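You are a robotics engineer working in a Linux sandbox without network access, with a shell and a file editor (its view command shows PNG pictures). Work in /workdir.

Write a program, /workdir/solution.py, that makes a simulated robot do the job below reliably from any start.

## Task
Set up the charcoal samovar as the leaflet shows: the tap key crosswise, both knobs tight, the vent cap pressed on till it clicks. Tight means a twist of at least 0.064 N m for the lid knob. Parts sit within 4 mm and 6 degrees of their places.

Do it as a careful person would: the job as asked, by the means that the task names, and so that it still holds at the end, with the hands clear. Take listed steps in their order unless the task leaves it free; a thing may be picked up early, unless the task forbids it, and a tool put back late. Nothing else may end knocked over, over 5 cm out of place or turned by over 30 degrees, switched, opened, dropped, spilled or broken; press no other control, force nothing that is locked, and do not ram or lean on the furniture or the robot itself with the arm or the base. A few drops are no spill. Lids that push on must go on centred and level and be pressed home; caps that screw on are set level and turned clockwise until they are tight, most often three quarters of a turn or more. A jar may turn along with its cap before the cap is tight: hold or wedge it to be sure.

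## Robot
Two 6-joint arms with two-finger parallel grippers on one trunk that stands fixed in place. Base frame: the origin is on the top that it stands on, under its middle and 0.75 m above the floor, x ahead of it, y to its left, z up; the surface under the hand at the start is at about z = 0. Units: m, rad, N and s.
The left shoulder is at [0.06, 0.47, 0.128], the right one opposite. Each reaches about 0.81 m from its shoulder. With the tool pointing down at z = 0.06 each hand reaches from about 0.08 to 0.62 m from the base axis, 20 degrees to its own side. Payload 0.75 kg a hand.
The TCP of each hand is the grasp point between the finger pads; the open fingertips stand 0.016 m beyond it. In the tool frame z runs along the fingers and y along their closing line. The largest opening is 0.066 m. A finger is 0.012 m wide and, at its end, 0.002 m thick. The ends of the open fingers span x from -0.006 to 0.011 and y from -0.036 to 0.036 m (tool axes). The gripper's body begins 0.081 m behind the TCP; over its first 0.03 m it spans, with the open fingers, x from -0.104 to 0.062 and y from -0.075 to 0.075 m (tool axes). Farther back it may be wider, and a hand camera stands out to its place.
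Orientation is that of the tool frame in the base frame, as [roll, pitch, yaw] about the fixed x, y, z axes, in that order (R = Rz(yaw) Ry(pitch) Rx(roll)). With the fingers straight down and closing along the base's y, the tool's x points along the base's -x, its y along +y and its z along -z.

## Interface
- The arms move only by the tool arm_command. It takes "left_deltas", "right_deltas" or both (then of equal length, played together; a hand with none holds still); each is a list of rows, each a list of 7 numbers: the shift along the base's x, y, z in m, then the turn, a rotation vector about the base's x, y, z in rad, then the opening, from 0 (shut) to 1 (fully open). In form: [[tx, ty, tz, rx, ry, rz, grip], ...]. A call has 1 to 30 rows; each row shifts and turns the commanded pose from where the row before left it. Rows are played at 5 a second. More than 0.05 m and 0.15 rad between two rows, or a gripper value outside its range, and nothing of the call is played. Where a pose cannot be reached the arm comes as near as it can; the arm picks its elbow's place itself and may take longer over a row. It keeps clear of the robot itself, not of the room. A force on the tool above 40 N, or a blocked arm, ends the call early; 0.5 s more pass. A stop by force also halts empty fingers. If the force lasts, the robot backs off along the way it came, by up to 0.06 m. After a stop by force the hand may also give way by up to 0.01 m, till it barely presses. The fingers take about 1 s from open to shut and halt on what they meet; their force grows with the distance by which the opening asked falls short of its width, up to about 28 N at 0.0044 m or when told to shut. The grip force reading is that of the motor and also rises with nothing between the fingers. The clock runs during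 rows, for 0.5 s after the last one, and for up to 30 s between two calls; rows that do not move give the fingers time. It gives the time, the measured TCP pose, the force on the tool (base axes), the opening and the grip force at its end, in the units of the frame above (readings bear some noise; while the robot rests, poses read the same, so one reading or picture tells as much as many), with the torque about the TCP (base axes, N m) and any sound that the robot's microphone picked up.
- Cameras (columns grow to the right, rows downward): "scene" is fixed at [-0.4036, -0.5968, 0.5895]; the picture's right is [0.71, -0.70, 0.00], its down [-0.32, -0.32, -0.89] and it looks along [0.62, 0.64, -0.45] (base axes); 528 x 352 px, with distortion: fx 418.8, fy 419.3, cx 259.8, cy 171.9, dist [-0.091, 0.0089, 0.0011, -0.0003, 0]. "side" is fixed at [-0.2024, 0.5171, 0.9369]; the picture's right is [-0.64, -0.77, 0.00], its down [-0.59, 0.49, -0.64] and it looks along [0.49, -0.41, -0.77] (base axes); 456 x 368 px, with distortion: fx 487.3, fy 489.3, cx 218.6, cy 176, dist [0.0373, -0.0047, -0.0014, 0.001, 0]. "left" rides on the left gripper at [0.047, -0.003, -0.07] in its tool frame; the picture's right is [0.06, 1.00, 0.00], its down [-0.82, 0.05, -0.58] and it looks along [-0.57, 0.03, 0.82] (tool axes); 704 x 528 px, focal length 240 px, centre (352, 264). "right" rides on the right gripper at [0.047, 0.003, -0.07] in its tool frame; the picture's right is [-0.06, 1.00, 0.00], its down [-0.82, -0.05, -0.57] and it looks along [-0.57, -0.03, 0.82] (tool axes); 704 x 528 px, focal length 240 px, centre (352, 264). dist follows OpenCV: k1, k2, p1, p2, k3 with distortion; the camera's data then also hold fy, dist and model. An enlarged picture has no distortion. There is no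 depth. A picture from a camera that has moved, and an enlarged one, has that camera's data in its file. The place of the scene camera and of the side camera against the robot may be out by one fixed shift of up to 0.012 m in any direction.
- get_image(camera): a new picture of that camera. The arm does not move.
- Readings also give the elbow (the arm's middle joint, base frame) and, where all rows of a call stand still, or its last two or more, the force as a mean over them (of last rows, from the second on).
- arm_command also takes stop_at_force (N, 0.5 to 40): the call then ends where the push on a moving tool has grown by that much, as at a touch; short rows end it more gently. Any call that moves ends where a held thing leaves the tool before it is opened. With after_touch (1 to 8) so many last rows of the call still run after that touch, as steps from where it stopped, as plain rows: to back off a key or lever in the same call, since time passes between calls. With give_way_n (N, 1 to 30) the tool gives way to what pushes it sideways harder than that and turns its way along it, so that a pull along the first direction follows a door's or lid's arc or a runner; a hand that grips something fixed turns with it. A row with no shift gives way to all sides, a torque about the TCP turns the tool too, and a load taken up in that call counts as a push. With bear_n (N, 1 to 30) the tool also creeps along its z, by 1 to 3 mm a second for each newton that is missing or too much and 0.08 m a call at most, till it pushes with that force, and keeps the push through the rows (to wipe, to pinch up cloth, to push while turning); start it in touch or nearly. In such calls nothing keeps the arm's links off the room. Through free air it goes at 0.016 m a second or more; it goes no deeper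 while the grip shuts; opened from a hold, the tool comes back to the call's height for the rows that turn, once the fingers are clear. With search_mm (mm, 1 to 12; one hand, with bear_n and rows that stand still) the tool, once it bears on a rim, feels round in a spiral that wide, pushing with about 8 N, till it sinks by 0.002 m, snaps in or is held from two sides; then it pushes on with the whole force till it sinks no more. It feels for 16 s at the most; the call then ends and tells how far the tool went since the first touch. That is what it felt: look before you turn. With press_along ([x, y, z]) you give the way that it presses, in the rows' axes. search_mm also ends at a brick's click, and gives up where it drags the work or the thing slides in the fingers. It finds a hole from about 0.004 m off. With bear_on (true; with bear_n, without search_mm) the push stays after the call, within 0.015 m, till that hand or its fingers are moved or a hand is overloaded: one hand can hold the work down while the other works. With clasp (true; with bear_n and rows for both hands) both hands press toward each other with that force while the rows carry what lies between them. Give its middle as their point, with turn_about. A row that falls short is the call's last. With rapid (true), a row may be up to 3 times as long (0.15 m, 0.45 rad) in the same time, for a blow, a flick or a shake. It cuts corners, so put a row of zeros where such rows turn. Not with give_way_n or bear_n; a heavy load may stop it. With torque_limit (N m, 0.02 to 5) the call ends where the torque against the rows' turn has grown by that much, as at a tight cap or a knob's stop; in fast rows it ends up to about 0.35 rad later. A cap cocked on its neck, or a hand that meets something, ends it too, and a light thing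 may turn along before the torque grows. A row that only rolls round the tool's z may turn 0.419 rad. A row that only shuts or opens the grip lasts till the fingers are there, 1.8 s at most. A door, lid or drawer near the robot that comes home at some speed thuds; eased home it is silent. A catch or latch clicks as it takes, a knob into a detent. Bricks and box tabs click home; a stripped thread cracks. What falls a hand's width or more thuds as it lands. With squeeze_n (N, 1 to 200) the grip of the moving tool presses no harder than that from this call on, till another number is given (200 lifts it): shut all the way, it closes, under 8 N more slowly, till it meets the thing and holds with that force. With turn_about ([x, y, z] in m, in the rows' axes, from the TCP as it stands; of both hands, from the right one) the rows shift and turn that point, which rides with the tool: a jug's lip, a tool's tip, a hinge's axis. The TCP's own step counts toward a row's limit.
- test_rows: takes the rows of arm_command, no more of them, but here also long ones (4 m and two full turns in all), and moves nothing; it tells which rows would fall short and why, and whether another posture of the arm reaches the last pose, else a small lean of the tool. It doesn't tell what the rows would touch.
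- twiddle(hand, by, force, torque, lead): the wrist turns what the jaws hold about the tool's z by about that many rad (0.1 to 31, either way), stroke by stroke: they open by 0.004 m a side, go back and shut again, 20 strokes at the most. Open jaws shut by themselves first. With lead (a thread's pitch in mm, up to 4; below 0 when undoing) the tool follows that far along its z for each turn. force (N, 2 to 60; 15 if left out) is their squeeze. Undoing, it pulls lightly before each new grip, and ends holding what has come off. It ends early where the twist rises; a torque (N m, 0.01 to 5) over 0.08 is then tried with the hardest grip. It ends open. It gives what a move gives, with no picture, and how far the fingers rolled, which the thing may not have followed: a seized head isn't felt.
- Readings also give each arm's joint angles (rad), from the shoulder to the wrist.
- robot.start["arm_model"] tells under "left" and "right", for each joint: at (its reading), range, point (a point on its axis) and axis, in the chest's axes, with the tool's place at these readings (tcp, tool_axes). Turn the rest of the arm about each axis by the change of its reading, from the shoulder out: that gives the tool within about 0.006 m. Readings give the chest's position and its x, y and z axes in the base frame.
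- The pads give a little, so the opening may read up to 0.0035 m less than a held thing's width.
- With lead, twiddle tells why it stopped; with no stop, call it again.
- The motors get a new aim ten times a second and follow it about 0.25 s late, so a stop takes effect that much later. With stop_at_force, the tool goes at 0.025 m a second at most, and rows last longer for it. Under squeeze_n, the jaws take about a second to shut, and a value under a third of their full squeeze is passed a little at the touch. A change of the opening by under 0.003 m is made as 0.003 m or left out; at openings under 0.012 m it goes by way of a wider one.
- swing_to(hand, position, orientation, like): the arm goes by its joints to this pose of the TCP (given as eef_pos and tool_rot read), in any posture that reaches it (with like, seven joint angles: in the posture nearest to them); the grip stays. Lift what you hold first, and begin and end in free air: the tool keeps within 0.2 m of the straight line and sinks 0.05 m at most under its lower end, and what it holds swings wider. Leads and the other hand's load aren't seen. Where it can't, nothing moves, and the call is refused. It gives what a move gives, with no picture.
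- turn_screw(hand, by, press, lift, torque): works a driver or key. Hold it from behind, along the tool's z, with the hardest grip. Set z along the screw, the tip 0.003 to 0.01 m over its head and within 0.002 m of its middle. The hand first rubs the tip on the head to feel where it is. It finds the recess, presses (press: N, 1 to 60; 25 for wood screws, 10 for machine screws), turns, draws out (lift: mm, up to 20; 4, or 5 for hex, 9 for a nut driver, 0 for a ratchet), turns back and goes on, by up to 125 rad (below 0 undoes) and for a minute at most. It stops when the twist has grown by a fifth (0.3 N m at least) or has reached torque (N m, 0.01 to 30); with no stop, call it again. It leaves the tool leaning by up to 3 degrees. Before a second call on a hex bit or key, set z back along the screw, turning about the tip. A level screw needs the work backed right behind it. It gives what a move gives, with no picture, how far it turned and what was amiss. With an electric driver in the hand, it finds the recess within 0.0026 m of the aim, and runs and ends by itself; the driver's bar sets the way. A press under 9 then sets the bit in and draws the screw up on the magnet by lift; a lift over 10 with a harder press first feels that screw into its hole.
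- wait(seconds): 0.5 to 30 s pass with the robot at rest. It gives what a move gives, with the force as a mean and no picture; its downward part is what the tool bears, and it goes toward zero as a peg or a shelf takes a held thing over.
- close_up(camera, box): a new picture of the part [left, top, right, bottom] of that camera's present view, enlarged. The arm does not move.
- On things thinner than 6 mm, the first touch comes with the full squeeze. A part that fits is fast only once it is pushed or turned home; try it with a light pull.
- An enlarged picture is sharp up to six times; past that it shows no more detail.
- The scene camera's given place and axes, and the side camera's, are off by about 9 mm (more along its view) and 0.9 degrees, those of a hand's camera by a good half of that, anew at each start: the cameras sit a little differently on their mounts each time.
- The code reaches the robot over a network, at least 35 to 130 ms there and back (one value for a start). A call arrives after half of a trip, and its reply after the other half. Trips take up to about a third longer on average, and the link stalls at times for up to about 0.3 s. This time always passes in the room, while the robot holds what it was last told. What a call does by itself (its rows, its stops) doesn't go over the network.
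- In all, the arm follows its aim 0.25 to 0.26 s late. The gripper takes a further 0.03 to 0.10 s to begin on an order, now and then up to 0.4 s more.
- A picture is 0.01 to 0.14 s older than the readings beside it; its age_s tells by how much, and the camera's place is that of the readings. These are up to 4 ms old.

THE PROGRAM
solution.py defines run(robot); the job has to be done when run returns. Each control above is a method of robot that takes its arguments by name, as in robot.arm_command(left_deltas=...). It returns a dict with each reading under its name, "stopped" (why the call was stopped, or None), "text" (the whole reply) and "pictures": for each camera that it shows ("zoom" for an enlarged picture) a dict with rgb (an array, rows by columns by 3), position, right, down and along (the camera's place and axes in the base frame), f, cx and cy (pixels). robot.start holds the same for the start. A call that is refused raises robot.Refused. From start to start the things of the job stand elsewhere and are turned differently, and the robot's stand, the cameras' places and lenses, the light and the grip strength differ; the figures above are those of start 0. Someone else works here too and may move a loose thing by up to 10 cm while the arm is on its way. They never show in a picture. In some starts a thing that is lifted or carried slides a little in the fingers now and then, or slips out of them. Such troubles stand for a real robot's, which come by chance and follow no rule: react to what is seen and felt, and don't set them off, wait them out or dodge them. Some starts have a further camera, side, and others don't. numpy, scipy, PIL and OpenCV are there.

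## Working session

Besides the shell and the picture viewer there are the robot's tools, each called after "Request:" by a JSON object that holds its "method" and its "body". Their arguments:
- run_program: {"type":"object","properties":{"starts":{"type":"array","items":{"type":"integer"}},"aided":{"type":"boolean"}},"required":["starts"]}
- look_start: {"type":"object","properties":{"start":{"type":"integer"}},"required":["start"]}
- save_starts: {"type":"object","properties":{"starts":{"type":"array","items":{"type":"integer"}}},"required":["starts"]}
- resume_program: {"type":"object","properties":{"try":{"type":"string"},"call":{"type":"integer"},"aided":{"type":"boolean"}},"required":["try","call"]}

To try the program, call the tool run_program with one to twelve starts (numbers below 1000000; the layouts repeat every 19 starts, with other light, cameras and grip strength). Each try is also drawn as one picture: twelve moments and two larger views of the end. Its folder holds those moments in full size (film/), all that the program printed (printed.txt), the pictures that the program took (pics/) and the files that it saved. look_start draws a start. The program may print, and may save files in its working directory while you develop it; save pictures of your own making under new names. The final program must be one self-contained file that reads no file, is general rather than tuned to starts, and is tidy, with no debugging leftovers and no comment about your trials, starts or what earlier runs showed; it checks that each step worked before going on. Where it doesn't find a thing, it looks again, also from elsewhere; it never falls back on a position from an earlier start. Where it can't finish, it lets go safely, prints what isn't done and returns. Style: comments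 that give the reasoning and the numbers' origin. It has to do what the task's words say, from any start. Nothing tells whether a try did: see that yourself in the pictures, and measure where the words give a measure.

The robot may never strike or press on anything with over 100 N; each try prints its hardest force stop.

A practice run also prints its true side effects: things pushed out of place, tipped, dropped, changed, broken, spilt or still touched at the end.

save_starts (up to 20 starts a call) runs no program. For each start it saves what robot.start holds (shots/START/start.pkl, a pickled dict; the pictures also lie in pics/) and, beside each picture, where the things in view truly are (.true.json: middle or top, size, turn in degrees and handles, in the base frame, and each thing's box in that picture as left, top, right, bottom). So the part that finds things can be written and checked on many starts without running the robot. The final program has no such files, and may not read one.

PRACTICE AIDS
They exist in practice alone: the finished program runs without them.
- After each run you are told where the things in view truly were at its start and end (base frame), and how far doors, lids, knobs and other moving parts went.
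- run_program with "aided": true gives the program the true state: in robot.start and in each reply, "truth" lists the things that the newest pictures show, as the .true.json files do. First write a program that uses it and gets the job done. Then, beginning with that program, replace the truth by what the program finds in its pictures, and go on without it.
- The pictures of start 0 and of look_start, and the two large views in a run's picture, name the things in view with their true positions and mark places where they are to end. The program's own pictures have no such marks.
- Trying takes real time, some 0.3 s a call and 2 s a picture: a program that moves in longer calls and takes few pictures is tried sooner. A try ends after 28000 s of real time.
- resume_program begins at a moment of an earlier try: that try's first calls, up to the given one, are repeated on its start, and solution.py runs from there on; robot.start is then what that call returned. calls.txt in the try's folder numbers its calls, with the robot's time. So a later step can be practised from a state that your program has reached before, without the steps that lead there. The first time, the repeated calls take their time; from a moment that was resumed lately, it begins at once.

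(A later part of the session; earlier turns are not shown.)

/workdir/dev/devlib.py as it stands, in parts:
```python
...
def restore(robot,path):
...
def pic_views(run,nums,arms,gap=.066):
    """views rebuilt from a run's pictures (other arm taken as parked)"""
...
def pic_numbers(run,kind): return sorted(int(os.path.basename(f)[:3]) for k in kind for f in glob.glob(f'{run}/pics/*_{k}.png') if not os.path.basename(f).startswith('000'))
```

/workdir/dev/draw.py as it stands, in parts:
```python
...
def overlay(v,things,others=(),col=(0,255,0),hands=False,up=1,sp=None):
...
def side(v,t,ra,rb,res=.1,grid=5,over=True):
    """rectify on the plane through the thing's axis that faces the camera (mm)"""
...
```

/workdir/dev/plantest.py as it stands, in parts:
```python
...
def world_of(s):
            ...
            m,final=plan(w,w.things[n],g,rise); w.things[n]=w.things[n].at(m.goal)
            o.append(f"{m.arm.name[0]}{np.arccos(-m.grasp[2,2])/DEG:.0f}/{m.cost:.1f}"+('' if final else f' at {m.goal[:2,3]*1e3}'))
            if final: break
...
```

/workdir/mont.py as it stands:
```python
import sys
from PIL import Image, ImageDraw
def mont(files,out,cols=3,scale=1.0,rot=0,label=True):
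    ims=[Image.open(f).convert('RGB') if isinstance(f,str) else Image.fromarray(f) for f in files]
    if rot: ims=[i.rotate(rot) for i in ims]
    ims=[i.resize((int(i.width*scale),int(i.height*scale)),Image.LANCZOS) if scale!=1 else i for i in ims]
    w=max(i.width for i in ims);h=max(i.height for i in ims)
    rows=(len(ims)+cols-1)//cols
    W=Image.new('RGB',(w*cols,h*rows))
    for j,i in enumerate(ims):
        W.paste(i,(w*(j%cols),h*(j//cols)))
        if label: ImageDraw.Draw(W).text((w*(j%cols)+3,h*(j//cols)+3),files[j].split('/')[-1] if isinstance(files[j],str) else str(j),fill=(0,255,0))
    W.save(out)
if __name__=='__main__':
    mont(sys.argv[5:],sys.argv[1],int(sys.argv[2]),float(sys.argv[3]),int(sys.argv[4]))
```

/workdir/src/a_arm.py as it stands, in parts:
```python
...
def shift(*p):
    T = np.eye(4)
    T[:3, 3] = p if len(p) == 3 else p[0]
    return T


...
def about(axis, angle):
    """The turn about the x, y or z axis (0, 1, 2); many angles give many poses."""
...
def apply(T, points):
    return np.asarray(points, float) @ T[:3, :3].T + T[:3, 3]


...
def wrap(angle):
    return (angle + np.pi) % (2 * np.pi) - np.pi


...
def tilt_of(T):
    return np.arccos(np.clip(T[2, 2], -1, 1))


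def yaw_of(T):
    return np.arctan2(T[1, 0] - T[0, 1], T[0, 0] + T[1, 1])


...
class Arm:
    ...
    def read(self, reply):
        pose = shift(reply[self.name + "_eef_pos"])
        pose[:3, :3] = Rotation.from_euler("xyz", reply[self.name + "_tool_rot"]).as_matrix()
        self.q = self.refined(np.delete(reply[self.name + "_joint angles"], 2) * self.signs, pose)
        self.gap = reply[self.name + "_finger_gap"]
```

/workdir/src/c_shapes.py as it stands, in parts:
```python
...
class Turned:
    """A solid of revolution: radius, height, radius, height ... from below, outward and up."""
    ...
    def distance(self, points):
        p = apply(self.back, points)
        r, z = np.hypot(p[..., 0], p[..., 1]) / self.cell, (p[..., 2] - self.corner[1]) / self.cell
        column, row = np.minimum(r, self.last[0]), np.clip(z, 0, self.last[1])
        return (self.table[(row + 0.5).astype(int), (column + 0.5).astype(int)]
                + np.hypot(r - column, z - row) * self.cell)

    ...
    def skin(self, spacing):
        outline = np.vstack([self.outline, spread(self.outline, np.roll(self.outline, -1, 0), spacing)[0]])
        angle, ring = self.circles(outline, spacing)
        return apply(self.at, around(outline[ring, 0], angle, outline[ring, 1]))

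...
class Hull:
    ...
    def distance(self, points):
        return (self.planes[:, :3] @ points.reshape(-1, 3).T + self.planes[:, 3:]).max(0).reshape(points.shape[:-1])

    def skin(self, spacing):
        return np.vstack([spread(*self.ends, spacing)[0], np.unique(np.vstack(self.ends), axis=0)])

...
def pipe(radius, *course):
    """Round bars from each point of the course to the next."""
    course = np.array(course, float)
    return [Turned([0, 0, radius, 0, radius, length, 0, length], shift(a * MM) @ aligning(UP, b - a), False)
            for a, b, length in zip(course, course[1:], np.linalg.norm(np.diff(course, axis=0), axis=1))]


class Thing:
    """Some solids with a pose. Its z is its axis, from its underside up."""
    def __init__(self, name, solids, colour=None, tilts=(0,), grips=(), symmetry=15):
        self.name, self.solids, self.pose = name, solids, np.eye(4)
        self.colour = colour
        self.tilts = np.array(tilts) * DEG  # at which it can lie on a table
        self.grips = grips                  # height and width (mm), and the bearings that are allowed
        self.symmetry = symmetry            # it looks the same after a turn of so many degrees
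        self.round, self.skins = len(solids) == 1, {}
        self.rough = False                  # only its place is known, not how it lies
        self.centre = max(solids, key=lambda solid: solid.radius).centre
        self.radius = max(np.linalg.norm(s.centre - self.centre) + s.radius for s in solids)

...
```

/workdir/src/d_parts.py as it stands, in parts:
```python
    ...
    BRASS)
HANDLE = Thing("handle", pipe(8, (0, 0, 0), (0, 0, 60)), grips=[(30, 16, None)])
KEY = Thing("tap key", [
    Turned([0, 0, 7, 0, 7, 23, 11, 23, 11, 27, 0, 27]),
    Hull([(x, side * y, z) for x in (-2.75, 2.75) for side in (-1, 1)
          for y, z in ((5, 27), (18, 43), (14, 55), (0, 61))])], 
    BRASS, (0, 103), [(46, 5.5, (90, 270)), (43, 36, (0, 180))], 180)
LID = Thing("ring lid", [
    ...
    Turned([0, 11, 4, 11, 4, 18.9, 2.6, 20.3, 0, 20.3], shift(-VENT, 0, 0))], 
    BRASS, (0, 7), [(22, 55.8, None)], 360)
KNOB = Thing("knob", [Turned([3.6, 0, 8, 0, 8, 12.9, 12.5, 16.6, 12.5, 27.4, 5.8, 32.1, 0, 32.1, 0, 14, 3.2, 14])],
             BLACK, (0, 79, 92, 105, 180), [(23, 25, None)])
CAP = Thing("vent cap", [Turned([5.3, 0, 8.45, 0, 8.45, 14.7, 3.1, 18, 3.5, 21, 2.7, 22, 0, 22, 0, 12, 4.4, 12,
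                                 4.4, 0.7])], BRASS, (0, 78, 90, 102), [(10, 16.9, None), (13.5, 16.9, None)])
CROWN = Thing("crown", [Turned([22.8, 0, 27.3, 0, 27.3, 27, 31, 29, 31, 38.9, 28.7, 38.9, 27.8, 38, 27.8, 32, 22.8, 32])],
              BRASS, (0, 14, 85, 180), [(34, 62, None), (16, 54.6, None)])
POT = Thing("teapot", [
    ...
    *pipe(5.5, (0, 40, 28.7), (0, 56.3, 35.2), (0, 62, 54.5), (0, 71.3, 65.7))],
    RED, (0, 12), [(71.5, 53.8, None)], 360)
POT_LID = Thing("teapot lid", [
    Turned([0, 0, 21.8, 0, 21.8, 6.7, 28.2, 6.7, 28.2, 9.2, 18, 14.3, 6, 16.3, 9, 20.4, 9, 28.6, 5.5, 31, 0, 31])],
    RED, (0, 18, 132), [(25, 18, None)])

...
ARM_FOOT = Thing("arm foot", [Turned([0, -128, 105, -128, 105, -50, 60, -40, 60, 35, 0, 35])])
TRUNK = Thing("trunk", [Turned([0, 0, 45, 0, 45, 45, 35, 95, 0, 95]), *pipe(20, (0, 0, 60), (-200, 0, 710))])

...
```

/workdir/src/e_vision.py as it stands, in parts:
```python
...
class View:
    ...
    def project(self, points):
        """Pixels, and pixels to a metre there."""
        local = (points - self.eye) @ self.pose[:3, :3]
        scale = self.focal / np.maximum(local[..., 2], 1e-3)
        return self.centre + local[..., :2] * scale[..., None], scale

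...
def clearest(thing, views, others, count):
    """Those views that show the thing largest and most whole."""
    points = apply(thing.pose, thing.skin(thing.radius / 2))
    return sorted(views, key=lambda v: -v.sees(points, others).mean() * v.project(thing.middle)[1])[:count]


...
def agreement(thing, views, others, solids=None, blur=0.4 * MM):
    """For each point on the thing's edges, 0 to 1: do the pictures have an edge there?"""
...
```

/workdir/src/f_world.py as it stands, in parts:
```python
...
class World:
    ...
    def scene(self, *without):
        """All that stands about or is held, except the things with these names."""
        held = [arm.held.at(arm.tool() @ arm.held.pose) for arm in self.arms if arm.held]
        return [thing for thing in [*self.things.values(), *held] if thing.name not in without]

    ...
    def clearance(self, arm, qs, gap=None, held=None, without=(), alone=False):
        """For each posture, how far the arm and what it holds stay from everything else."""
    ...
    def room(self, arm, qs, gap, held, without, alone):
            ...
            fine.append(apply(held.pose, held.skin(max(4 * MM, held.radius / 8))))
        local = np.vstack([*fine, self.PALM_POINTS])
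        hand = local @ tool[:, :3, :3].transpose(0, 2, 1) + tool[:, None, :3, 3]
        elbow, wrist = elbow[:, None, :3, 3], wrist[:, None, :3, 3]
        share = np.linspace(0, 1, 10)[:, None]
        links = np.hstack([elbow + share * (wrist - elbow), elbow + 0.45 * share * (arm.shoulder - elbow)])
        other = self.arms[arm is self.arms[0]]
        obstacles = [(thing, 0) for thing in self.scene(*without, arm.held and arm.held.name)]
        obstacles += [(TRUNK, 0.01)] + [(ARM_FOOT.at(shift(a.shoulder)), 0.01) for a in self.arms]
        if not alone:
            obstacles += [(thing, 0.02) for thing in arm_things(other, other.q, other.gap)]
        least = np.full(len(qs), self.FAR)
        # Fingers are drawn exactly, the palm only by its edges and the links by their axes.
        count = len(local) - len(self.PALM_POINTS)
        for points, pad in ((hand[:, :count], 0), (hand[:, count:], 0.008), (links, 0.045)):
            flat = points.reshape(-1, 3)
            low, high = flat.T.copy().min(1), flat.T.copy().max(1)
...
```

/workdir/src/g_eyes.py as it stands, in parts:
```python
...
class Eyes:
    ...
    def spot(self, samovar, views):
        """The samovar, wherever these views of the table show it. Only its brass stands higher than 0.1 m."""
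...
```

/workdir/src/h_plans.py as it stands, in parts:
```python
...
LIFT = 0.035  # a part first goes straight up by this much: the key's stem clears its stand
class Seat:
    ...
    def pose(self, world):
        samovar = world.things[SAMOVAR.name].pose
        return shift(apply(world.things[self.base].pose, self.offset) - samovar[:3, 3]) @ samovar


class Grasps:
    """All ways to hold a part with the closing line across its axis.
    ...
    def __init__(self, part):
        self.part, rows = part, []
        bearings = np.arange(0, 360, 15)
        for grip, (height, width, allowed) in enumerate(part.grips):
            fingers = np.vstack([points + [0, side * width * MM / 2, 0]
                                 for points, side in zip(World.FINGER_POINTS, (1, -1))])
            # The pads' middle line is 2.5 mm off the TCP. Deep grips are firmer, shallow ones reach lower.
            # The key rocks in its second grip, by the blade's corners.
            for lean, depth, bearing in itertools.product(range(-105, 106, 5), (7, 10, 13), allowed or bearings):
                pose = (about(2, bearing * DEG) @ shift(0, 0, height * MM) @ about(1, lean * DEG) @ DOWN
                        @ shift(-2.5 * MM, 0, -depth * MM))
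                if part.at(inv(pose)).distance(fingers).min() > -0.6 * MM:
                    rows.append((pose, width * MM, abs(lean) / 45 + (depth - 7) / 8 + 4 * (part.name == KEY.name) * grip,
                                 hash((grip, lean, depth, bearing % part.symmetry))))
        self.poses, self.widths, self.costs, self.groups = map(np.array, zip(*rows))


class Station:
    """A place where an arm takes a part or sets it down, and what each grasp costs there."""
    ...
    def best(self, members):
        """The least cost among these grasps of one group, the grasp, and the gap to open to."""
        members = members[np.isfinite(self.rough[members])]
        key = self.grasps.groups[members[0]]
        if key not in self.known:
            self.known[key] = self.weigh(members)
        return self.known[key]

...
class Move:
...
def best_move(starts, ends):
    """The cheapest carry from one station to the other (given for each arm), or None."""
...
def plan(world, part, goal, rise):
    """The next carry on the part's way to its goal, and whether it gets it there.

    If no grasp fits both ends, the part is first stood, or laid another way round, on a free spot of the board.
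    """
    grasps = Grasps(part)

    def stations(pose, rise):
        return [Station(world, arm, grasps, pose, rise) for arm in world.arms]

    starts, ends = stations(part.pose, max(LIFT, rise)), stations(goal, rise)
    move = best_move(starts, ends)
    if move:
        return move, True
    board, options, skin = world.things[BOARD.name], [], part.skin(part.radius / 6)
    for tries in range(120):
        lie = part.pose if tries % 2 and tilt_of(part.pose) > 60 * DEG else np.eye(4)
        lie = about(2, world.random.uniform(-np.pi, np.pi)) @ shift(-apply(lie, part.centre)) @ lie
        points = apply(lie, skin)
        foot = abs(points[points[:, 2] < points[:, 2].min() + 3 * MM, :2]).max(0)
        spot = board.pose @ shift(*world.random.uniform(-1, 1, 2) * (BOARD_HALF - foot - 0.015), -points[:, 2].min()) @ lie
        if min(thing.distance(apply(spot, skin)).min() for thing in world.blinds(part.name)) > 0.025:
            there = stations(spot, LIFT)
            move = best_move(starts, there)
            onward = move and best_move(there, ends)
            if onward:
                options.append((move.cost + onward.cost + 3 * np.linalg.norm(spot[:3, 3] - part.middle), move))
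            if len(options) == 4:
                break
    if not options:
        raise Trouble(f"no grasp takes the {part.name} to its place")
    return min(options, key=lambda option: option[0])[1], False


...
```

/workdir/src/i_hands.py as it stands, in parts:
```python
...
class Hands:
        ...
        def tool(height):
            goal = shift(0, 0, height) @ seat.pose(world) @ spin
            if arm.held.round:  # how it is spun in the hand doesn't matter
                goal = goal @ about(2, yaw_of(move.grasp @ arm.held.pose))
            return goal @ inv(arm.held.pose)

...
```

```bash
cd /workdir; cat > /tmp/t6.py <<'E'
import sys; sys.path.insert(0,'/workdir/dev')
from plantest import *
w,S=world_of(8); part=w.things['tap key']; G=Grasps(part); print(S[:3,3]*1e3)
goal=S@shift(-SOCKET,0,.093)
for arm in w.arms:
    st=Station(w,arm,G,goal,.036)
    ok=np.flatnonzero(np.isfinite(st.rough)); print(arm.name,len(ok))
    good=[]
    for g in np.unique(G.groups[ok]):
        m=np.flatnonzero(G.groups==g); r=st.best(m)
        if np.isfinite(r[0]): good.append((float(round(r[0],1)),int(G.widths[r[1]]*1e3),round(np.arccos(-G.poses[r[1]][2,2])/DEG)))
    print(sorted(good,key=lambda x:x[1:]))
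E
OMP_NUM_THREADS=1 timeout 200 python3 /tmp/t6.py
```

```text
[310. -25.   8.]
left 304
[(0.9, 5, 0), (0.9, 5, 0), (0.8, 5, 0), (0.9, 5, 5), (1.5, 5, 5), (1.4, 5, 5), (0.8, 5, 5), (0.9, 5, 5), (1.5, 5, 5), (1.5, 5, 10), (1.4, 5, 10), (0.8, 5, 10), (0.9, 5, 10), (1.5, 5, 10), (0.9, 5, 10), (0.9, 5, 15), (0.8, 5, 15), (1.4, 5, 15), (1.3, 5, 15), (0.9, 5, 15), (1.4, 5, 15), (0.9, 5, 20), (1.3, 5, 20), (0.9, 5, 20), (1.5, 5, 20), (1.2, 5, 20), (0.8, 5, 20), (1.1, 5, 25), (1.3, 5, 25), (0.8, 5, 25), (1.1, 5, 25), (2.0, 5, 25), (0.9, 5, 25), (1.0, 5, 30), (0.9, 5, 30), (1.3, 5, 30), (1.3, 5, 30), (1.2, 5, 35), (1.2, 5, 35), (1.5, 5, 40), (1.2, 5, 40), (1.8, 5, 50), (1.9, 5, 60), (1.9, 5, 60), (1.8, 5, 65), (1.8, 5, 65), (1.3, 5, 70), (1.2, 5, 70), (1.8, 5, 70), (1.6, 5, 70), (1.1, 5, 75), (1.9, 5, 75), (1.1, 5, 75), (1.4, 5, 75), (1.3, 5, 75), (1.6, 5, 80), (1.1, 5, 80), (1.3, 5, 80), (1.1, 5, 80), (1.7, 5, 80), (1.2, 5, 80), (2.3, 5, 85), (1.6, 5, 85), (2.3, 5, 85), (1.9, 5, 85), (2.1, 5, 85), (1.4, 5, 85), (1.8, 5, 90), (1.7, 5, 90), (1.7, 5, 90), (1.9, 5, 95), (1.9, 5, 95), (2.2, 5, 95), (2.2, 5, 100), (2.0, 5, 100), (0.5, 36, 0), (0.5, 36, 0), (0.5, 36, 0), (0.5, 36, 5), (0.5, 36, 5), (0.5, 36, 5), (0.5, 36, 5), (0.5, 36, 5), (0.5, 36, 5), (0.5, 36, 10), (0.5, 36, 10), (0.5, 36, 10), (0.5, 36, 10), (0.5, 36, 10), (0.6, 36, 10), (0.5, 36, 15), (0.5, 36, 15), (0.5, 36, 15), (0.5, 36, 15), (0.5, 36, 15), (0.5, 36, 15), (0.5, 36, 20), (0.5, 36, 20), (0.5, 36, 20), (0.5, 36, 20), (0.5, 36, 20), (0.5, 36, 20), (0.5, 36, 25), (0.5, 36, 25), (0.5, 36, 25), (0.5, 36, 25), (0.5, 36, 25), (0.5, 36, 25), (0.6, 36, 30), (0.5, 36, 30), (0.6, 36, 30), (0.5, 36, 30), (0.6, 36, 30), (0.6, 36, 30), (0.5, 36, 35), (0.9, 36, 35), (0.8, 36, 35), (0.5, 36, 35), (1.0, 36, 35), (0.6, 36, 35), (0.5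, 36, 40), (0.6, 36, 40), (0.5, 36, 40), (0.6, 36, 45), (0.6, 36, 45), (0.6, 36, 45), (1.5, 36, 50)]
right 348
[(0.9, 5, 0), (0.9, 5, 0), (0.8, 5, 0), (0.9, 5, 5), (0.9, 5, 5), (0.9, 5, 5), (0.8, 5, 5), (0.9, 5, 5), (0.8, 5, 5), (0.9, 5, 10), (0.9, 5, 10), (0.8, 5, 10), (0.9, 5, 10), (0.9, 5, 10), (0.9, 5, 10), (0.9, 5, 15), (0.8, 5, 15), (1.3, 5, 15), (1.1, 5, 15), (0.9, 5, 15), (1.2, 5, 15), (0.9, 5, 20), (1.1, 5, 20), (0.9, 5, 20), (1.3, 5, 20), (1.0, 5, 20), (0.8, 5, 20), (0.9, 5, 25), (1.1, 5, 25), (0.8, 5, 25), (1.1, 5, 25), (1.8, 5, 25), (0.9, 5, 25), (0.9, 5, 30), (0.9, 5, 30), (1.3, 5, 30), (1.3, 5, 30), (1.2, 5, 35), (1.2, 5, 35), (1.5, 5, 40), (1.2, 5, 40), (1.7, 5, 50), (1.6, 5, 60), (1.7, 5, 60), (1.6, 5, 65), (1.5, 5, 65), (1.2, 5, 70), (1.2, 5, 70), (1.8, 5, 70), (1.6, 5, 70), (1.1, 5, 75), (1.9, 5, 75), (1.1, 5, 75), (1.4, 5, 75), (1.3, 5, 75), (1.6, 5, 80), (1.1, 5, 80), (1.3, 5, 80), (1.1, 5, 80), (1.7, 5, 80), (1.2, 5, 80), (1.2, 5, 85), (1.5, 5, 85), (1.4, 5, 85), (1.9, 5, 85), (1.1, 5, 85), (1.4, 5, 85), (1.8, 5, 90), (1.1, 5, 90), (1.7, 5, 90), (1.7, 5, 90), (1.2, 5, 90), (1.1, 5, 90), (1.8, 5, 95), (1.9, 5, 95), (1.9, 5, 95), (1.8, 5, 95), (2.2, 5, 95), (0.5, 36, 0), (0.5, 36, 0), (0.5, 36, 0), (0.5, 36, 5), (0.5, 36, 5), (0.5, 36, 5), (0.5, 36, 5), (0.5, 36, 5), (0.5, 36, 5), (0.5, 36, 10), (0.5, 36, 10), (0.5, 36, 10), (0.5, 36, 10), (0.5, 36, 10), (0.6, 36, 10), (0.5, 36, 15), (0.5, 36, 15), (0.5, 36, 15), (0.5, 36, 15), (0.5, 36, 15), (0.5, 36, 15), (0.5, 36, 20), (0.5, 36, 20), (0.5, 36, 20), (0.5, 36, 20), (0.5, 36, 20), (0.5, 36, 20), (0.5, 36, 25), (0.5, 36, 25), (0.5, 36, 25), (0.5, 36, 25), (0.5, 36, 25), (0.5, 36, 25), (0.6, 36, 30), (0.5, 36, 30), (0.6, 36, 30), (0.5, 36, 30), (0.6, 36, 30), (0.6, 36, 30), (0.5, 36, 35), (0.9, 36, 35),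 (0.8, 36, 35), (0.5, 36, 35), (1.0, 36, 35), (0.6, 36, 35), (0.5, 36, 40), (0.6, 36, 40), (0.5, 36, 40), (0.6, 36, 45), (0.6, 36, 45), (0.6, 36, 45), (1.5, 36, 50)]
```

```bash
cd /workdir; ls runs | tail -8; ls runs/035_start4 | head -40 | tr '\n' ' '; ls runs/035_start4/pics | head -60 | tr '\n' ' '; cat dev/draw.py; cat dev/show.py
```

```text
031_start0
032_start0
033_start0
034_start0
035_start1
035_start4
036_start4
037_start1
calls.txt film film.png k1.pkl k10.pkl k10t.pkl k11.pkl k11t.pkl k12.pkl k12t.pkl k13.pkl k13t.pkl k14.pkl k14t.pkl k15.pkl k15t.pkl k16.pkl k16t.pkl k17.pkl k17t.pkl k18.pkl k18t.pkl k19.pkl k19t.pkl k1t.pkl k2.pkl k20.pkl k20t.pkl k21.pkl k21t.pkl k22.pkl k22t.pkl k23.pkl k23t.pkl k24.pkl k24t.pkl k25.pkl k25t.pkl k26.pkl k26t.pkl 000_left.json 000_left.png 000_right.json 000_right.png 000_scene.json 000_scene.png 000_side.json 000_side.png 008_left.json 008_left.png 011_left.json 011_left.png 015_left.json 015_left.png 018_left.json 018_left.png 022_left.json 022_left.png 025_left.json 025_left.png 029_left.json 029_left.png 032_left.json 032_left.png 036_left.json 036_left.png 039_left.json 039_left.png 043_left.json 043_left.png 046_left.json 046_left.png 050_left.json 050_left.png 053_left.json 053_left.png 059_right.json 059_right.png 063_right.json 063_right.png 066_right.json 066_right.png 070_right.json 070_right.png 073_right.json 073_right.png 077_right.json 077_right.png 081_right.json 081_right.png 084_right.json 084_right.png 088_right.json 088_right.png 091_right.json 091_right.png 095_right.json 095_right.png 098_right.json 098_right.png from devlib import *
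sys.path.insert(0,'/workdir')
from mont import mont
def overlay(v,things,others=(),col=(0,255,0),hands=False,up=1,sp=None):
    im=v.rgb.copy()
    if up!=1: im=cv2.resize(im,None,fx=up,fy=up,interpolation=cv2.INTER_CUBIC)
    for t in things:
        eye=apply(inv(t.pose),v.eye); sc=v.project(t.middle)[1]*up
        P=apply(t.pose,np.vstack([s.edges(eye,sp or min(9/sc,.005))[0] for s in t.solids])); P=P[v.sees(P,[*things,*others])]
        for u in (v.project(P)[0]+.5)*up-.5: cv2.circle(im,tuple(np.rint(u*16).astype(int)),14,col,-1,cv2.LINE_AA,4)
    if hands:
        for t in v.arms:
            P=apply(t.pose,t.skin(.002)); u,s=v.project(P)
            for u in (u[v.shows(u)&(s<v.focal/.01)]+.5)*up-.5: cv2.circle(im,tuple(np.rint(u*16).astype(int)),14,(255,0,255),-1,cv2.LINE_AA,4)
    return im
def side(v,t,ra,rb,res=.1,grid=5,over=True):
    """rectify on the plane through the thing's axis that faces the camera (mm)"""
    e=apply(inv(t.pose),v.eye); a=unit(np.array([-e[1],e[0],0]))
    u=np.arange(ra[0],ra[1],res); w=np.arange(rb[1],rb[0],-res)
    P=apply(t.pose,(u[None,:,None]*a+w[:,None,None]*UP)*MM); im=cv2.remap(v.rgb,v.project(P)[0].astype(np.float32),None,cv2.INTER_CUBIC)
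    ov=im.copy()
    for g in np.arange(np.ceil(ra[0]/grid),ra[1]/grid)*grid:
        k=int(round((g-ra[0])/res)); cv2.line(ov,(k,0),(k,len(w)),(0,255,255),1); cv2.putText(im,'%d'%g,(k+1,10),0,.35,(0,255,0))
    for g in np.arange(np.ceil(rb[0]/grid),rb[1]/grid)*grid:
        k=int(round((rb[1]-g)/res)); cv2.line(ov,(0,k),(len(u),k),(0,255,255),1); cv2.putText(im,'%d'%g,(1,k-1),0,.35,(0,255,0))
    return cv2.addWeighted(im,.75,ov,.25,0)
def plane(v,pose,a,bb,ra,rb,res=.2,grid=10):
    u=np.arange(ra[0],ra[1],res); w=np.arange(rb[1],rb[0],-res)
    P=apply(pose,(u[None,:,None]*np.array(a)+w[:,None,None]*np.array(bb))*MM); im=cv2.remap(v.rgb,v.project(P)[0].astype(np.float32),None,cv2.INTER_CUBIC); ov=im.copy()
    for g in np.arange(np.ceil(ra[0]/grid),ra[1]/grid)*grid:
        k=int(round((g-ra[0])/res)); cv2.line(ov,(k,0),(k,len(w)),(0,255,255),1); cv2.putText(im,'%d'%g,(k+1,10),0,.35,(0,255,0))
    for g in np.arange(np.ceil(rb[0]/grid),rb[1]/grid)*grid:
        k=int(round((rb[1]-g)/res)); cv2.line(ov,(0,k),(len(u),k),(0,255,255),1); cv2.putText(im,'%d'%g,(1,k-1),0,.35,(0,255,0))
    return cv2.addWeighted(im,.75,ov,.25,0)
import sys; sys.path.insert(0,'/workdir/dev')
from draw import *
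run=sys.argv[1]; ims=[]
for k in sys.argv[4:]:
    arms,V=load_views(f'{run}/k{k}.pkl'); T,P=pickle.load(open(f'{run}/k{k}t.pkl','rb')); T=[proto(n).at(p,n) for n,p in T]
    for v,p in zip(V,P): v.pose=p; v.eye=p[:3,3]; ims.append(overlay(v,T) if sys.argv[3]!='0' else v.rgb)
mont(ims,'v/a.png',int(sys.argv[2]),min(1,2.2/int(sys.argv[2])))
```

```bash
cd /workdir; cat > /tmp/t7.py <<'E'
import sys; sys.path.insert(0,'/workdir/dev')
from draw import *
ims=[]
for run in ('runs/035_start4','runs/035_start1'):
    b,w,_=restore(None,run+'/s1.state'); nums=pic_numbers(run,('left','right'))[:28]
    V=pic_views(run,nums,b.arms)
    foot=Thing('t',TRUNK.solids[:1]).at(shift(0,0,w.floor)); others=w.scene('board')
    vs=clearest(foot,V,others,8)
    t=fit(foot,vs,others,(12,8,5,3,2),doubt=(8*MM,FIXED,FIXED))
    print(w.floor*1e3,t.pose[:3,3]*1e3,agreement(t,vs,others,blur=.8*MM).mean(),[a.errors[12:15]*1e3 for a in b.arms], w.things['samovar'].pose[:3,3]*1e3)
    for v in vs[:4]:
        im=overlay(v,[t],up=2); u=(v.project(t.middle)[0]*2).astype(int); x,y=np.clip(u-200,0,[1408-400,1056-400]); ims.append(im[y:y+400,x:x+400])
mont(ims,'v/a.png',4,1)
E
OMP_NUM_THREADS=1 timeout 200 python3 /tmp/t7.py
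```

```text
-0.29622281043690385 [ 6.27 -0.25 -1.39] 0.2665967390350897 [array([0.02, 0.25, 0.17]), array([-0.02, -0.25, -0.17])] [361.95 -23.07   7.7 ]
-0.09309355384434087 [ 3.11  0.33 -2.66] 0.30192880799769783 [array([ 0.01, -0.24, -0.08]), array([-0.01,  0.24,  0.08])] [257.56  27.69   7.91]
```

View /workdir/v/a.png

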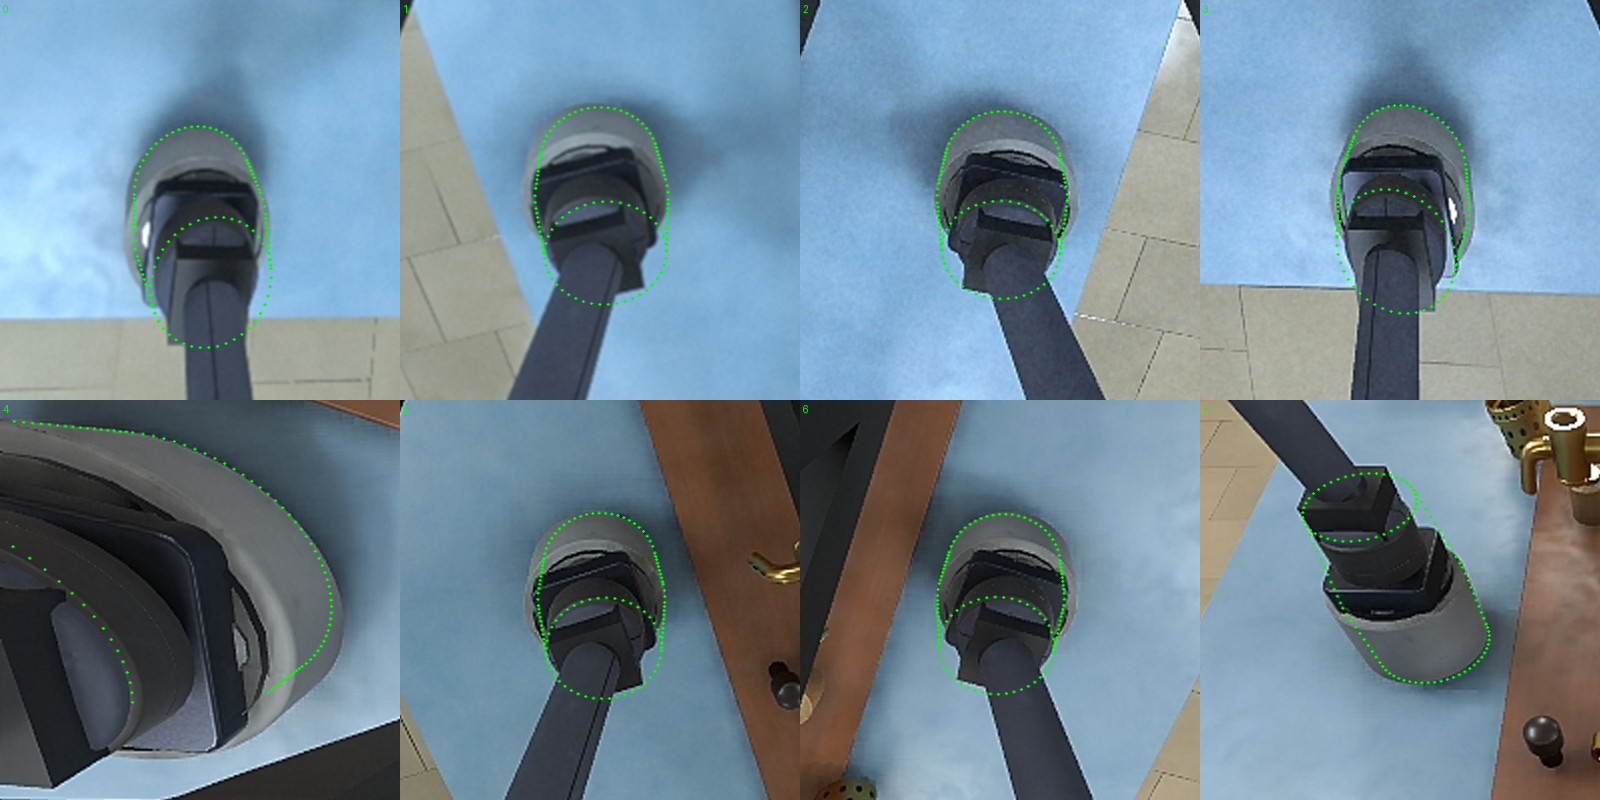

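```bash
cd /workdir; cat > /tmp/t7.py <<'E'
import sys; sys.path.insert(0,'/workdir/dev')
from draw import *
ims=[]
for run in ('runs/035_start4','runs/035_start1'):
    b,w,_=restore(None,run+'/s1.state'); nums=pic_numbers(run,('left','right'))[:28]
    V=pic_views(run,nums,b.arms); others=w.scene('board'); res=[]
    vs=clearest(Thing('t',TRUNK.solids[:1]).at(shift(0,0,w.floor)),V,others,10)
    for r in (46,48,50,52):
      for h in (50,56,62,68,74):
        foot=Thing('t',[Turned([0,0,r,0,r,h,0,h])]).at(shift(0,0,w.floor))
        t=fit(foot,vs,others,(8,5,3,2),doubt=(5*MM,FIXED,FIXED)); res.append((agreement(t,vs,others,blur=.8*MM).mean(),r,h,t))
    res.sort(key=lambda x:-x[0])
    for a,r,h,t in res[:4]: print(round(a,2),r,h,t.pose[:3,3]*1e3)
    t=res[0][3]
    for v in vs[:6]: ims.append(side(v,t,(-70,70),(-10,150),.35,10))
mont(ims,'v/a.png',6,.8)
E
OMP_NUM_THREADS=1 timeout 400 python3 /tmp/t7.py
```

```text
0.44 50 50 [2.05 1.07 1.62]
0.42 50 56 [1.99 1.05 2.08]
0.41 50 68 [1.98 1.06 1.69]
0.4 50 62 [2.   1.08 1.82]
0.48 50 50 [-1.84 -0.02  1.43]
0.47 50 56 [-1.87  0.02  2.06]
0.46 50 68 [-1.78 -0.04  2.04]
0.46 50 62 [-1.8  -0.07  2.14]
```

View /workdir/v/a.png

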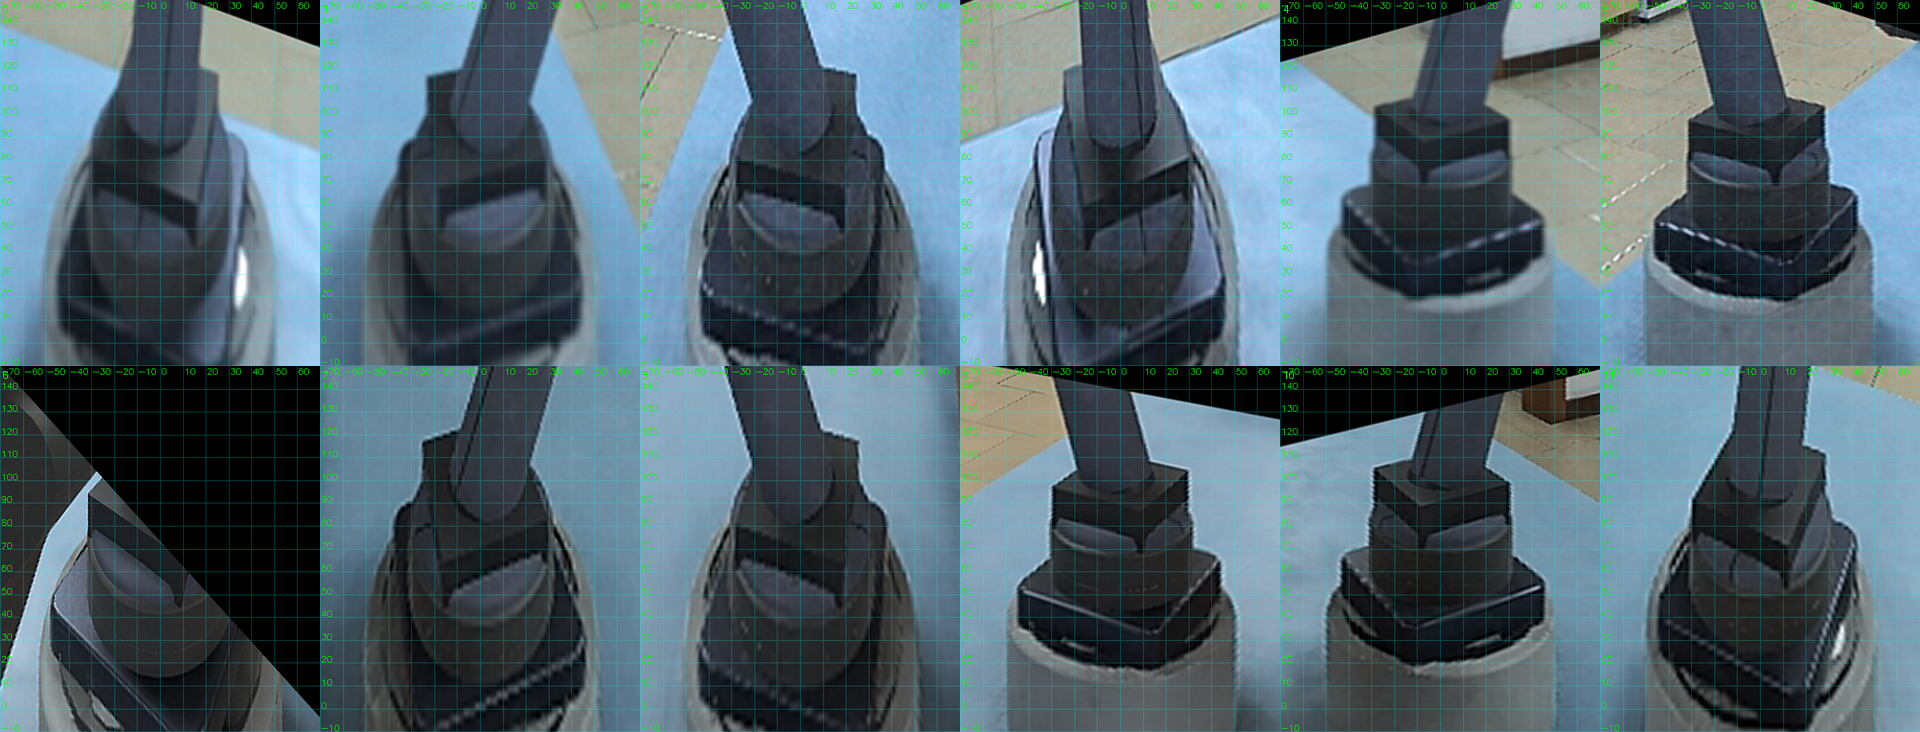

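```bash
cd /workdir; python3 - <<'E'
p='/workdir/src/d_parts.py'; s=open(p).read()
s=s.replace("[Turned([0, 0, 45, 0, 45, 45, 35, 95, 0, 95]), *pipe(20, (0, 0, 60), (-200, 0, 710))])","[Turned([0, 0, 50, 0, 50, 45, 47, 62, 33, 64, 33, 100, 0, 100]),\n                        *pipe(20, (0, 0, 60), (-200, 0, 710))])")
open(p,'w').write(s)
E
cat > /tmp/t8.py <<'E'
import sys; sys.path.insert(0,'/workdir/dev')
from plantest import *
for s in range(19):
    w,S=world_of(s); o=[]
    for n,t in w.things.items():
        if t.grips:
            P=apply(t.pose,t.skin(.003)); d={m:u.distance(P).min() for m,u in [*w.things.items(),('trunk',TRUNK)] if m!=n and m!='board'}
            m=min(d,key=d.get)
            if d[m]<.02 and not (n=='tap key' and m=='key stand' and d[m]<.001 and tilt_of(t.pose)<.1): o.append(f'{n}({tilt_of(t.pose)/DEG:.0f})-{m} {d[m]*1e3:.0f}')
    print(s,o)
w,S=world_of(15); t=w.things['knob0']; np.set_printoptions(precision=3); print(t.pose)
E
OMP_NUM_THREADS=1 timeout 200 python3 /tmp/t8.py
```

```text
0 []
1 ['knob1(0)-vent cap 18', 'vent cap(90)-knob1 18']
2 []
3 []
4 []
5 []
6 []
7 ['tap key(0)-key stand 20']
8 ['knob0(93)-vent cap 8', 'vent cap(88)-knob0 8']
9 ['tap key(0)-key stand 8', 'knob0(93)-key stand 20']
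10 []
11 ['tap key(0)-key stand 10']
12 ['tap key(103)-key stand 20', 'ring lid(0)-leaflet 18', 'vent cap(88)-key stand 10']
13 ['knob0(93)-key stand 18']
14 []
15 ['knob0(75)-trunk -6', 'knob1(93)-vent cap 15', 'vent cap(90)-knob1 15']
16 []
17 ['tap key(0)-key stand 10']
18 []
[[-0.236 -0.407 -0.882  0.068]
 [ 0.105 -0.914  0.393 -0.036]
 [-0.966  0.     0.259  0.008]
 [ 0.     0.     0.     1.   ]]
```

```bash
cd /workdir; python3 - <<'E'
def sub(p,a,b):
    p='/workdir/src/'+p; s=open(p).read(); assert s.count(a)==1,(p,a,s.count(a)); open(p,'w').write(s.replace(a,b))
sub('d_parts.py',"grips=[(30, 16, None)]","grips=[(30, 16, 0)]")
sub('d_parts.py',"[(46, 5.5, (90, 270)), (43, 36, (0, 180))], 180)","[(46, 5.5, 0, 90, 270), (43, 36, 4, 0, 180)], 180)  # it rocks when held by the blade's corners")
sub('d_parts.py',"[(22, 55.8, None)]","[(22, 55.8, 0)]")
sub('d_parts.py',"[(23, 25, None)]","[(23, 25, 0), (7, 16, 4)]")
sub('d_parts.py',"[(10, 16.9, None), (13.5, 16.9, None)]","[(10, 16.9, 0), (13.5, 16.9, 2)]")
sub('d_parts.py',"[(34, 62, None), (16, 54.6, None)]","[(34, 62, 0), (16, 54.6, 0)]")
sub('d_parts.py',"[(71.5, 53.8, None)]","[(71.5, 53.8, 0)]")
sub('d_parts.py',"[(25, 18, None)]","[(25, 18, 0)]")
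sub('c_shapes.py',"# height and width (mm), and the bearings that are allowed","# each: height and width (mm), cost, and the bearings if not all will do")
sub('h_plans.py',"for grip, (height, width, allowed) in enumerate(part.grips):","for height, width, cost, *allowed in part.grips:")
sub('h_plans.py',"""            # The key rocks in its second grip, by the blade's corners.
""","")
sub('h_plans.py',"""abs(lean) / 45 + (depth - 7) / 8 + 4 * (part.name == KEY.name) * grip,
                                 hash((grip, lean, depth, bearing % part.symmetry))))""","""cost + abs(lean) / 45 + (depth - 7) / 8,
                                 hash((height, lean, depth, bearing % part.symmetry))))""")
sub('f_world.py',"obstacles += [(TRUNK, 0.01)] +","obstacles += [(TRUNK, 0.003)] +")
sub('h_plans.py','''    If no grasp fits both ends, the part is first stood, or laid another way round, on a free spot of the board.
''','''    If no grasp fits both ends, the part goes in another way round, to be turned there; failing that it is
    first stood, or laid another way round, on a free spot of the board.
''')
sub('h_plans.py','''    starts, ends = stations(part.pose, max(LIFT, rise)), stations(goal, rise)
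    move = best_move(starts, ends)
    if move:
        return move, True
''','''    starts, ends = stations(part.pose, max(LIFT, rise)), stations(goal, rise)
    for angles in [(0,)] if part.round else [(0,), (-30, 30), (-60, 60), (-90, 90)]:
        moves = [best_move(starts, stations(goal @ about(2, angle * DEG), rise) if angle else ends) for angle in angles]
        if any(moves):
            return min(filter(None, moves), key=lambda move: move.cost), True
''')
sub('h_plans.py','''            onward = move and best_move(there, ends)
            if onward:
                options.append((move.cost + onward.cost + 3 * np.linalg.norm(spot[:3, 3] - part.middle), move))
            if len(options) == 4:
                break
''','''            if move:
                onward = best_move(there, ends)  # without one, the part will need yet another spot
                options.append((move.cost + (onward.cost if onward else 100)
                                + 3 * np.linalg.norm(spot[:3, 3] - part.middle), move))
            if sum(cost < 100 for cost, _ in options) == 4:
                break
''')
s=open('/workdir/dev/plantest.py').read()
s=s.replace("""+('' if final else f' at {m.goal[:2,3]*1e3}'))""","""+(('' if w.things[n].round or abs(wrap(2*yaw_of(m.goal)))<.1 else f' yaw{yaw_of(m.goal)/DEG:.0f}') if final else f' at {m.goal[:2,3]*1e3} t{tilt_of(m.goal)/DEG:.0f}')+f' w{m.width*1e3:.0f}')""")
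open('/workdir/dev/plantest.py','w').write(s)
E
export OMP_NUM_THREADS=1; (timeout 500 python3 dev/plantest.py 8 3 12 9 2 > /tmp/p1.txt 2>&1 &  timeout 500 python3 dev/plantest.py 15 5 14 16 > /tmp/p2.txt 2>&1; wait); cat /tmp/p1.txt /tmp/p2.txt
```

```text
 8 ap key r85/8.6 yaw30 w36 3s; ng lid l20/3.8 w56 1s; knob0 r55/4.5 w25 8s; knob1 r100/4.5 w25 6s; nt cap r70/4.8 w17 12s; crown l25/4.5 w62 1s; teapot r25/3.3 w54 1s; ot lid r30/2.7 w18 1s; 
 3 ap key l75/8.5 yaw-30 w36 3s; ng lid l20/3.8 w56 1s; knob0 r65/4.2 w25 5s; knob1 r75/3.4 w25 4s; nt cap r10/2.6 w17 4s; crown l25/4.5 w62 1s; teapot r25/3.3 w54 1s; ot lid r30/2.7 w18 1s; 
 12 ap key l90/8.4 yaw-30 w36 3s; ng lid l15/3.7 w56 1s; knob0 r70/4.3 w25 4s; knob1 r95/4.0 w25 7s; nt cap l40/4.2 w17 6s; crown l20/4.3 w62 1s; teapot r65/4.5 w54 1s; ot lid r45/3.2 w18 2s; 
 9 ap key l0/1.6 w6 0s; ng lid l10/3.3 w56 1s; knob0 l70/4.0 w25 6s; knob1 r75/3.7 w25 6s; nt cap NONE 23s; crown l15/4.2 w62 1s; teapot r35/3.8 w54 1s; ot lid r40/3.0 w18 2s; 
 2 ap key l0/1.6 w6 0s; ng lid l5/4.1 w56 1s; knob0 l85/4.4 w25 7s; knob1 l10/1.3 w25 1s; nt cap r80/7.0 w17 14s; crown l0/4.1 w55 1s; teapot r45/4.2 w54 1s; ot lid r50/3.3 w18 1s; 
 15 ap key l0/1.6 w6 0s; ng lid l10/3.3 w56 1s; knob0 NONE 10s; knob1 r80/4.3 w25 7s; nt cap r105/5.0 at [ 179. -129.] t90 w17>l65/4.8 w17 38s; crown l15/4.2 w62 1s; teapot r35/3.6 w54 2s; ot lid r40/3.0 w18 2s; 
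 5 ap key l0/1.6 w6 0s; ng lid l25/4.2 w56 1s; knob0 r45/3.8 w25 2s; knob1 r90/3.8 w25 5s; nt cap r90/6.1 at [ 386. -290.] t88 w17>r35/3.9 w17 29s; crown l30/4.6 w62 1s; teapot r30/3.4 w54 1s; ot lid r35/2.9 w18 2s; 
 14 ap key l0/1.5 w6 0s; ng lid l10/3.3 w56 1s; knob0 l75/3.5 w25 6s; knob1 l105/5.0 at [350. 371.] t103 w25>l70/4.0 w25 14s; nt cap l55/4.4 w17 8s; crown l10/4.1 w62 1s; teapot r50/4.1 w54 2s; ot lid r50/3.3 w18 1s; 
 16 ap key l0/1.6 w6 0s; ng lid l20/3.8 w56 1s; knob0 r20/1.5 w25 2s; knob1 r90/5.0 w25 8s; nt cap r80/7.9 w17 13s; crown l25/4.5 w62 1s; teapot r25/3.3 w54 1s; ot lid r30/2.7 w18 1s; 
```

```bash
cd /workdir; cat > /tmp/t5.py <<'E'
import sys; sys.path.insert(0,'/workdir/dev')
from plantest import *
for s,name in ((15,'knob0'),(9,'vent cap')):
  w,S=world_of(s); L=S@shift(0,0,.179)
  w.things['tap key']=KEY.at(S@shift(-SOCKET,0,.093)); w.things['ring lid']=LID.at(L)
  cap=w.things[name]; G=Grasps(cap); print(cap.pose[:3,3]*1e3,tilt_of(cap.pose)/DEG, S[:3,3]*1e3)
  for arm in w.arms:
    st=Station(w,arm,G,cap.pose,.035); ok=np.flatnonzero(np.isfinite(st.rough)); 
    r=np.full(len(ok),-1.)
    for wd in np.unique(G.widths):
        m=G.widths[ok]==wd; r[m]=w.clearance(arm,st.qs[:3,ok[m]].reshape(-1,6),wd+.008,alone=True).reshape(3,-1).min(0)
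    for j in np.argsort(-r)[:3]:
        i=ok[j];T=arm.tool(st.qs[0,i]); gap=G.widths[i]+.008
        F=apply(T,np.vstack([w.FINGER_POINTS[0]+[0,gap/2,0],w.FINGER_POINTS[1]-[0,gap/2,0]])); P=apply(T,w.PALM_POINTS)
        print(s,arm.name,round(r[j]*1e3,1),G.widths[i],'z',T[:3,2]*100,'y',T[:3,1]*100,'floor %.1f'%(F[:,2].min()*1e3),{t.name:(float(round(t.distance(F).min()*1e3,1)),round(t.distance(P).min()*1e3)) for t in [*w.things.values(),TRUNK] if min(t.distance(F).min(),t.distance(P).min())<.025})
E
OMP_NUM_THREADS=1 timeout 400 python3 /tmp/t5.py
```

```text
[ 68. -36.   8.] 75.0 [310.  25.   8.]
15 left -3.4 0.025 z [-20.  37. -91.] y [45. 86. 25.] floor 4.3 {'knob0': (4.1, 60), 'trunk': (-0.4, 15)}
15 left -3.8 0.025 z [-31.  14. -94.] y [41. 91.  0.] floor 8.8 {'samovar': (57.9, 16), 'knob0': (4.1, 60), 'trunk': (-0.8, 15)}
15 left -3.8 0.025 z [-46.  20. -87.] y [-41. -91.   0.] floor 8.1 {'samovar': (55.2, 14), 'knob0': (4.1, 60), 'trunk': (-0.8, 14)}
15 right -2.6 0.025 z [-27.  40. -87.] y [45. 86. 25.] floor 3.9 {'knob0': (4.2, 60), 'trunk': (0.4, 20)}
15 right -2.7 0.025 z [-35.  43. -83.] y [-45. -86. -25.] floor 3.6 {'knob0': (4.1, 60), 'trunk': (0.3, 16)}
15 right -2.7 0.025 z [-35.  43. -83.] y [45. 86. 25.] floor 3.6 {'knob0': (4.1, 60), 'knob1': (60.0, 23), 'trunk': (0.3, 25)}
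[112. -15.   0.] 0.0 [310.  25.   8.]
9 left 0.6 0.0169 z [ -2.  34. -94.] y [100.   7.   0.] floor 8.6 {'board': (0.6, 60), 'vent cap': (4.1, 60), 'trunk': (29.7, 14)}
9 left 0.6 0.0169 z [-11.  32. -94.] y [95. 33.  0.] floor 8.6 {'samovar': (21.8, 11), 'board': (0.6, 60), 'tap key': (44.2, 16), 'vent cap': (4.1, 60)}
9 left 0.2 0.0169 z [-14.  40. -91.] y [95. 33.  0.] floor 8.2 {'samovar': (25.7, 18), 'board': (0.2, 49), 'tap key': (49.8, 23), 'vent cap': (4.1, 60)}
9 right 0.6 0.0169 z [-11.  32. -94.] y [95. 33.  0.] floor 8.6 {'samovar': (21.8, 11), 'board': (0.6, 60), 'tap key': (44.2, 16), 'vent cap': (4.1, 60)}
9 right 0.6 0.0169 z [ -2.  34. -94.] y [100.   7.   0.] floor 8.6 {'board': (0.6, 60), 'vent cap': (4.1, 60), 'trunk': (29.7, 14)}
9 right 0.2 0.0169 z [-14.  40. -91.] y [95. 33.  0.] floor 8.2 {'samovar': (25.7, 18), 'board': (0.2, 49), 'tap key': (49.8, 23), 'vent cap': (4.1, 60)}
```

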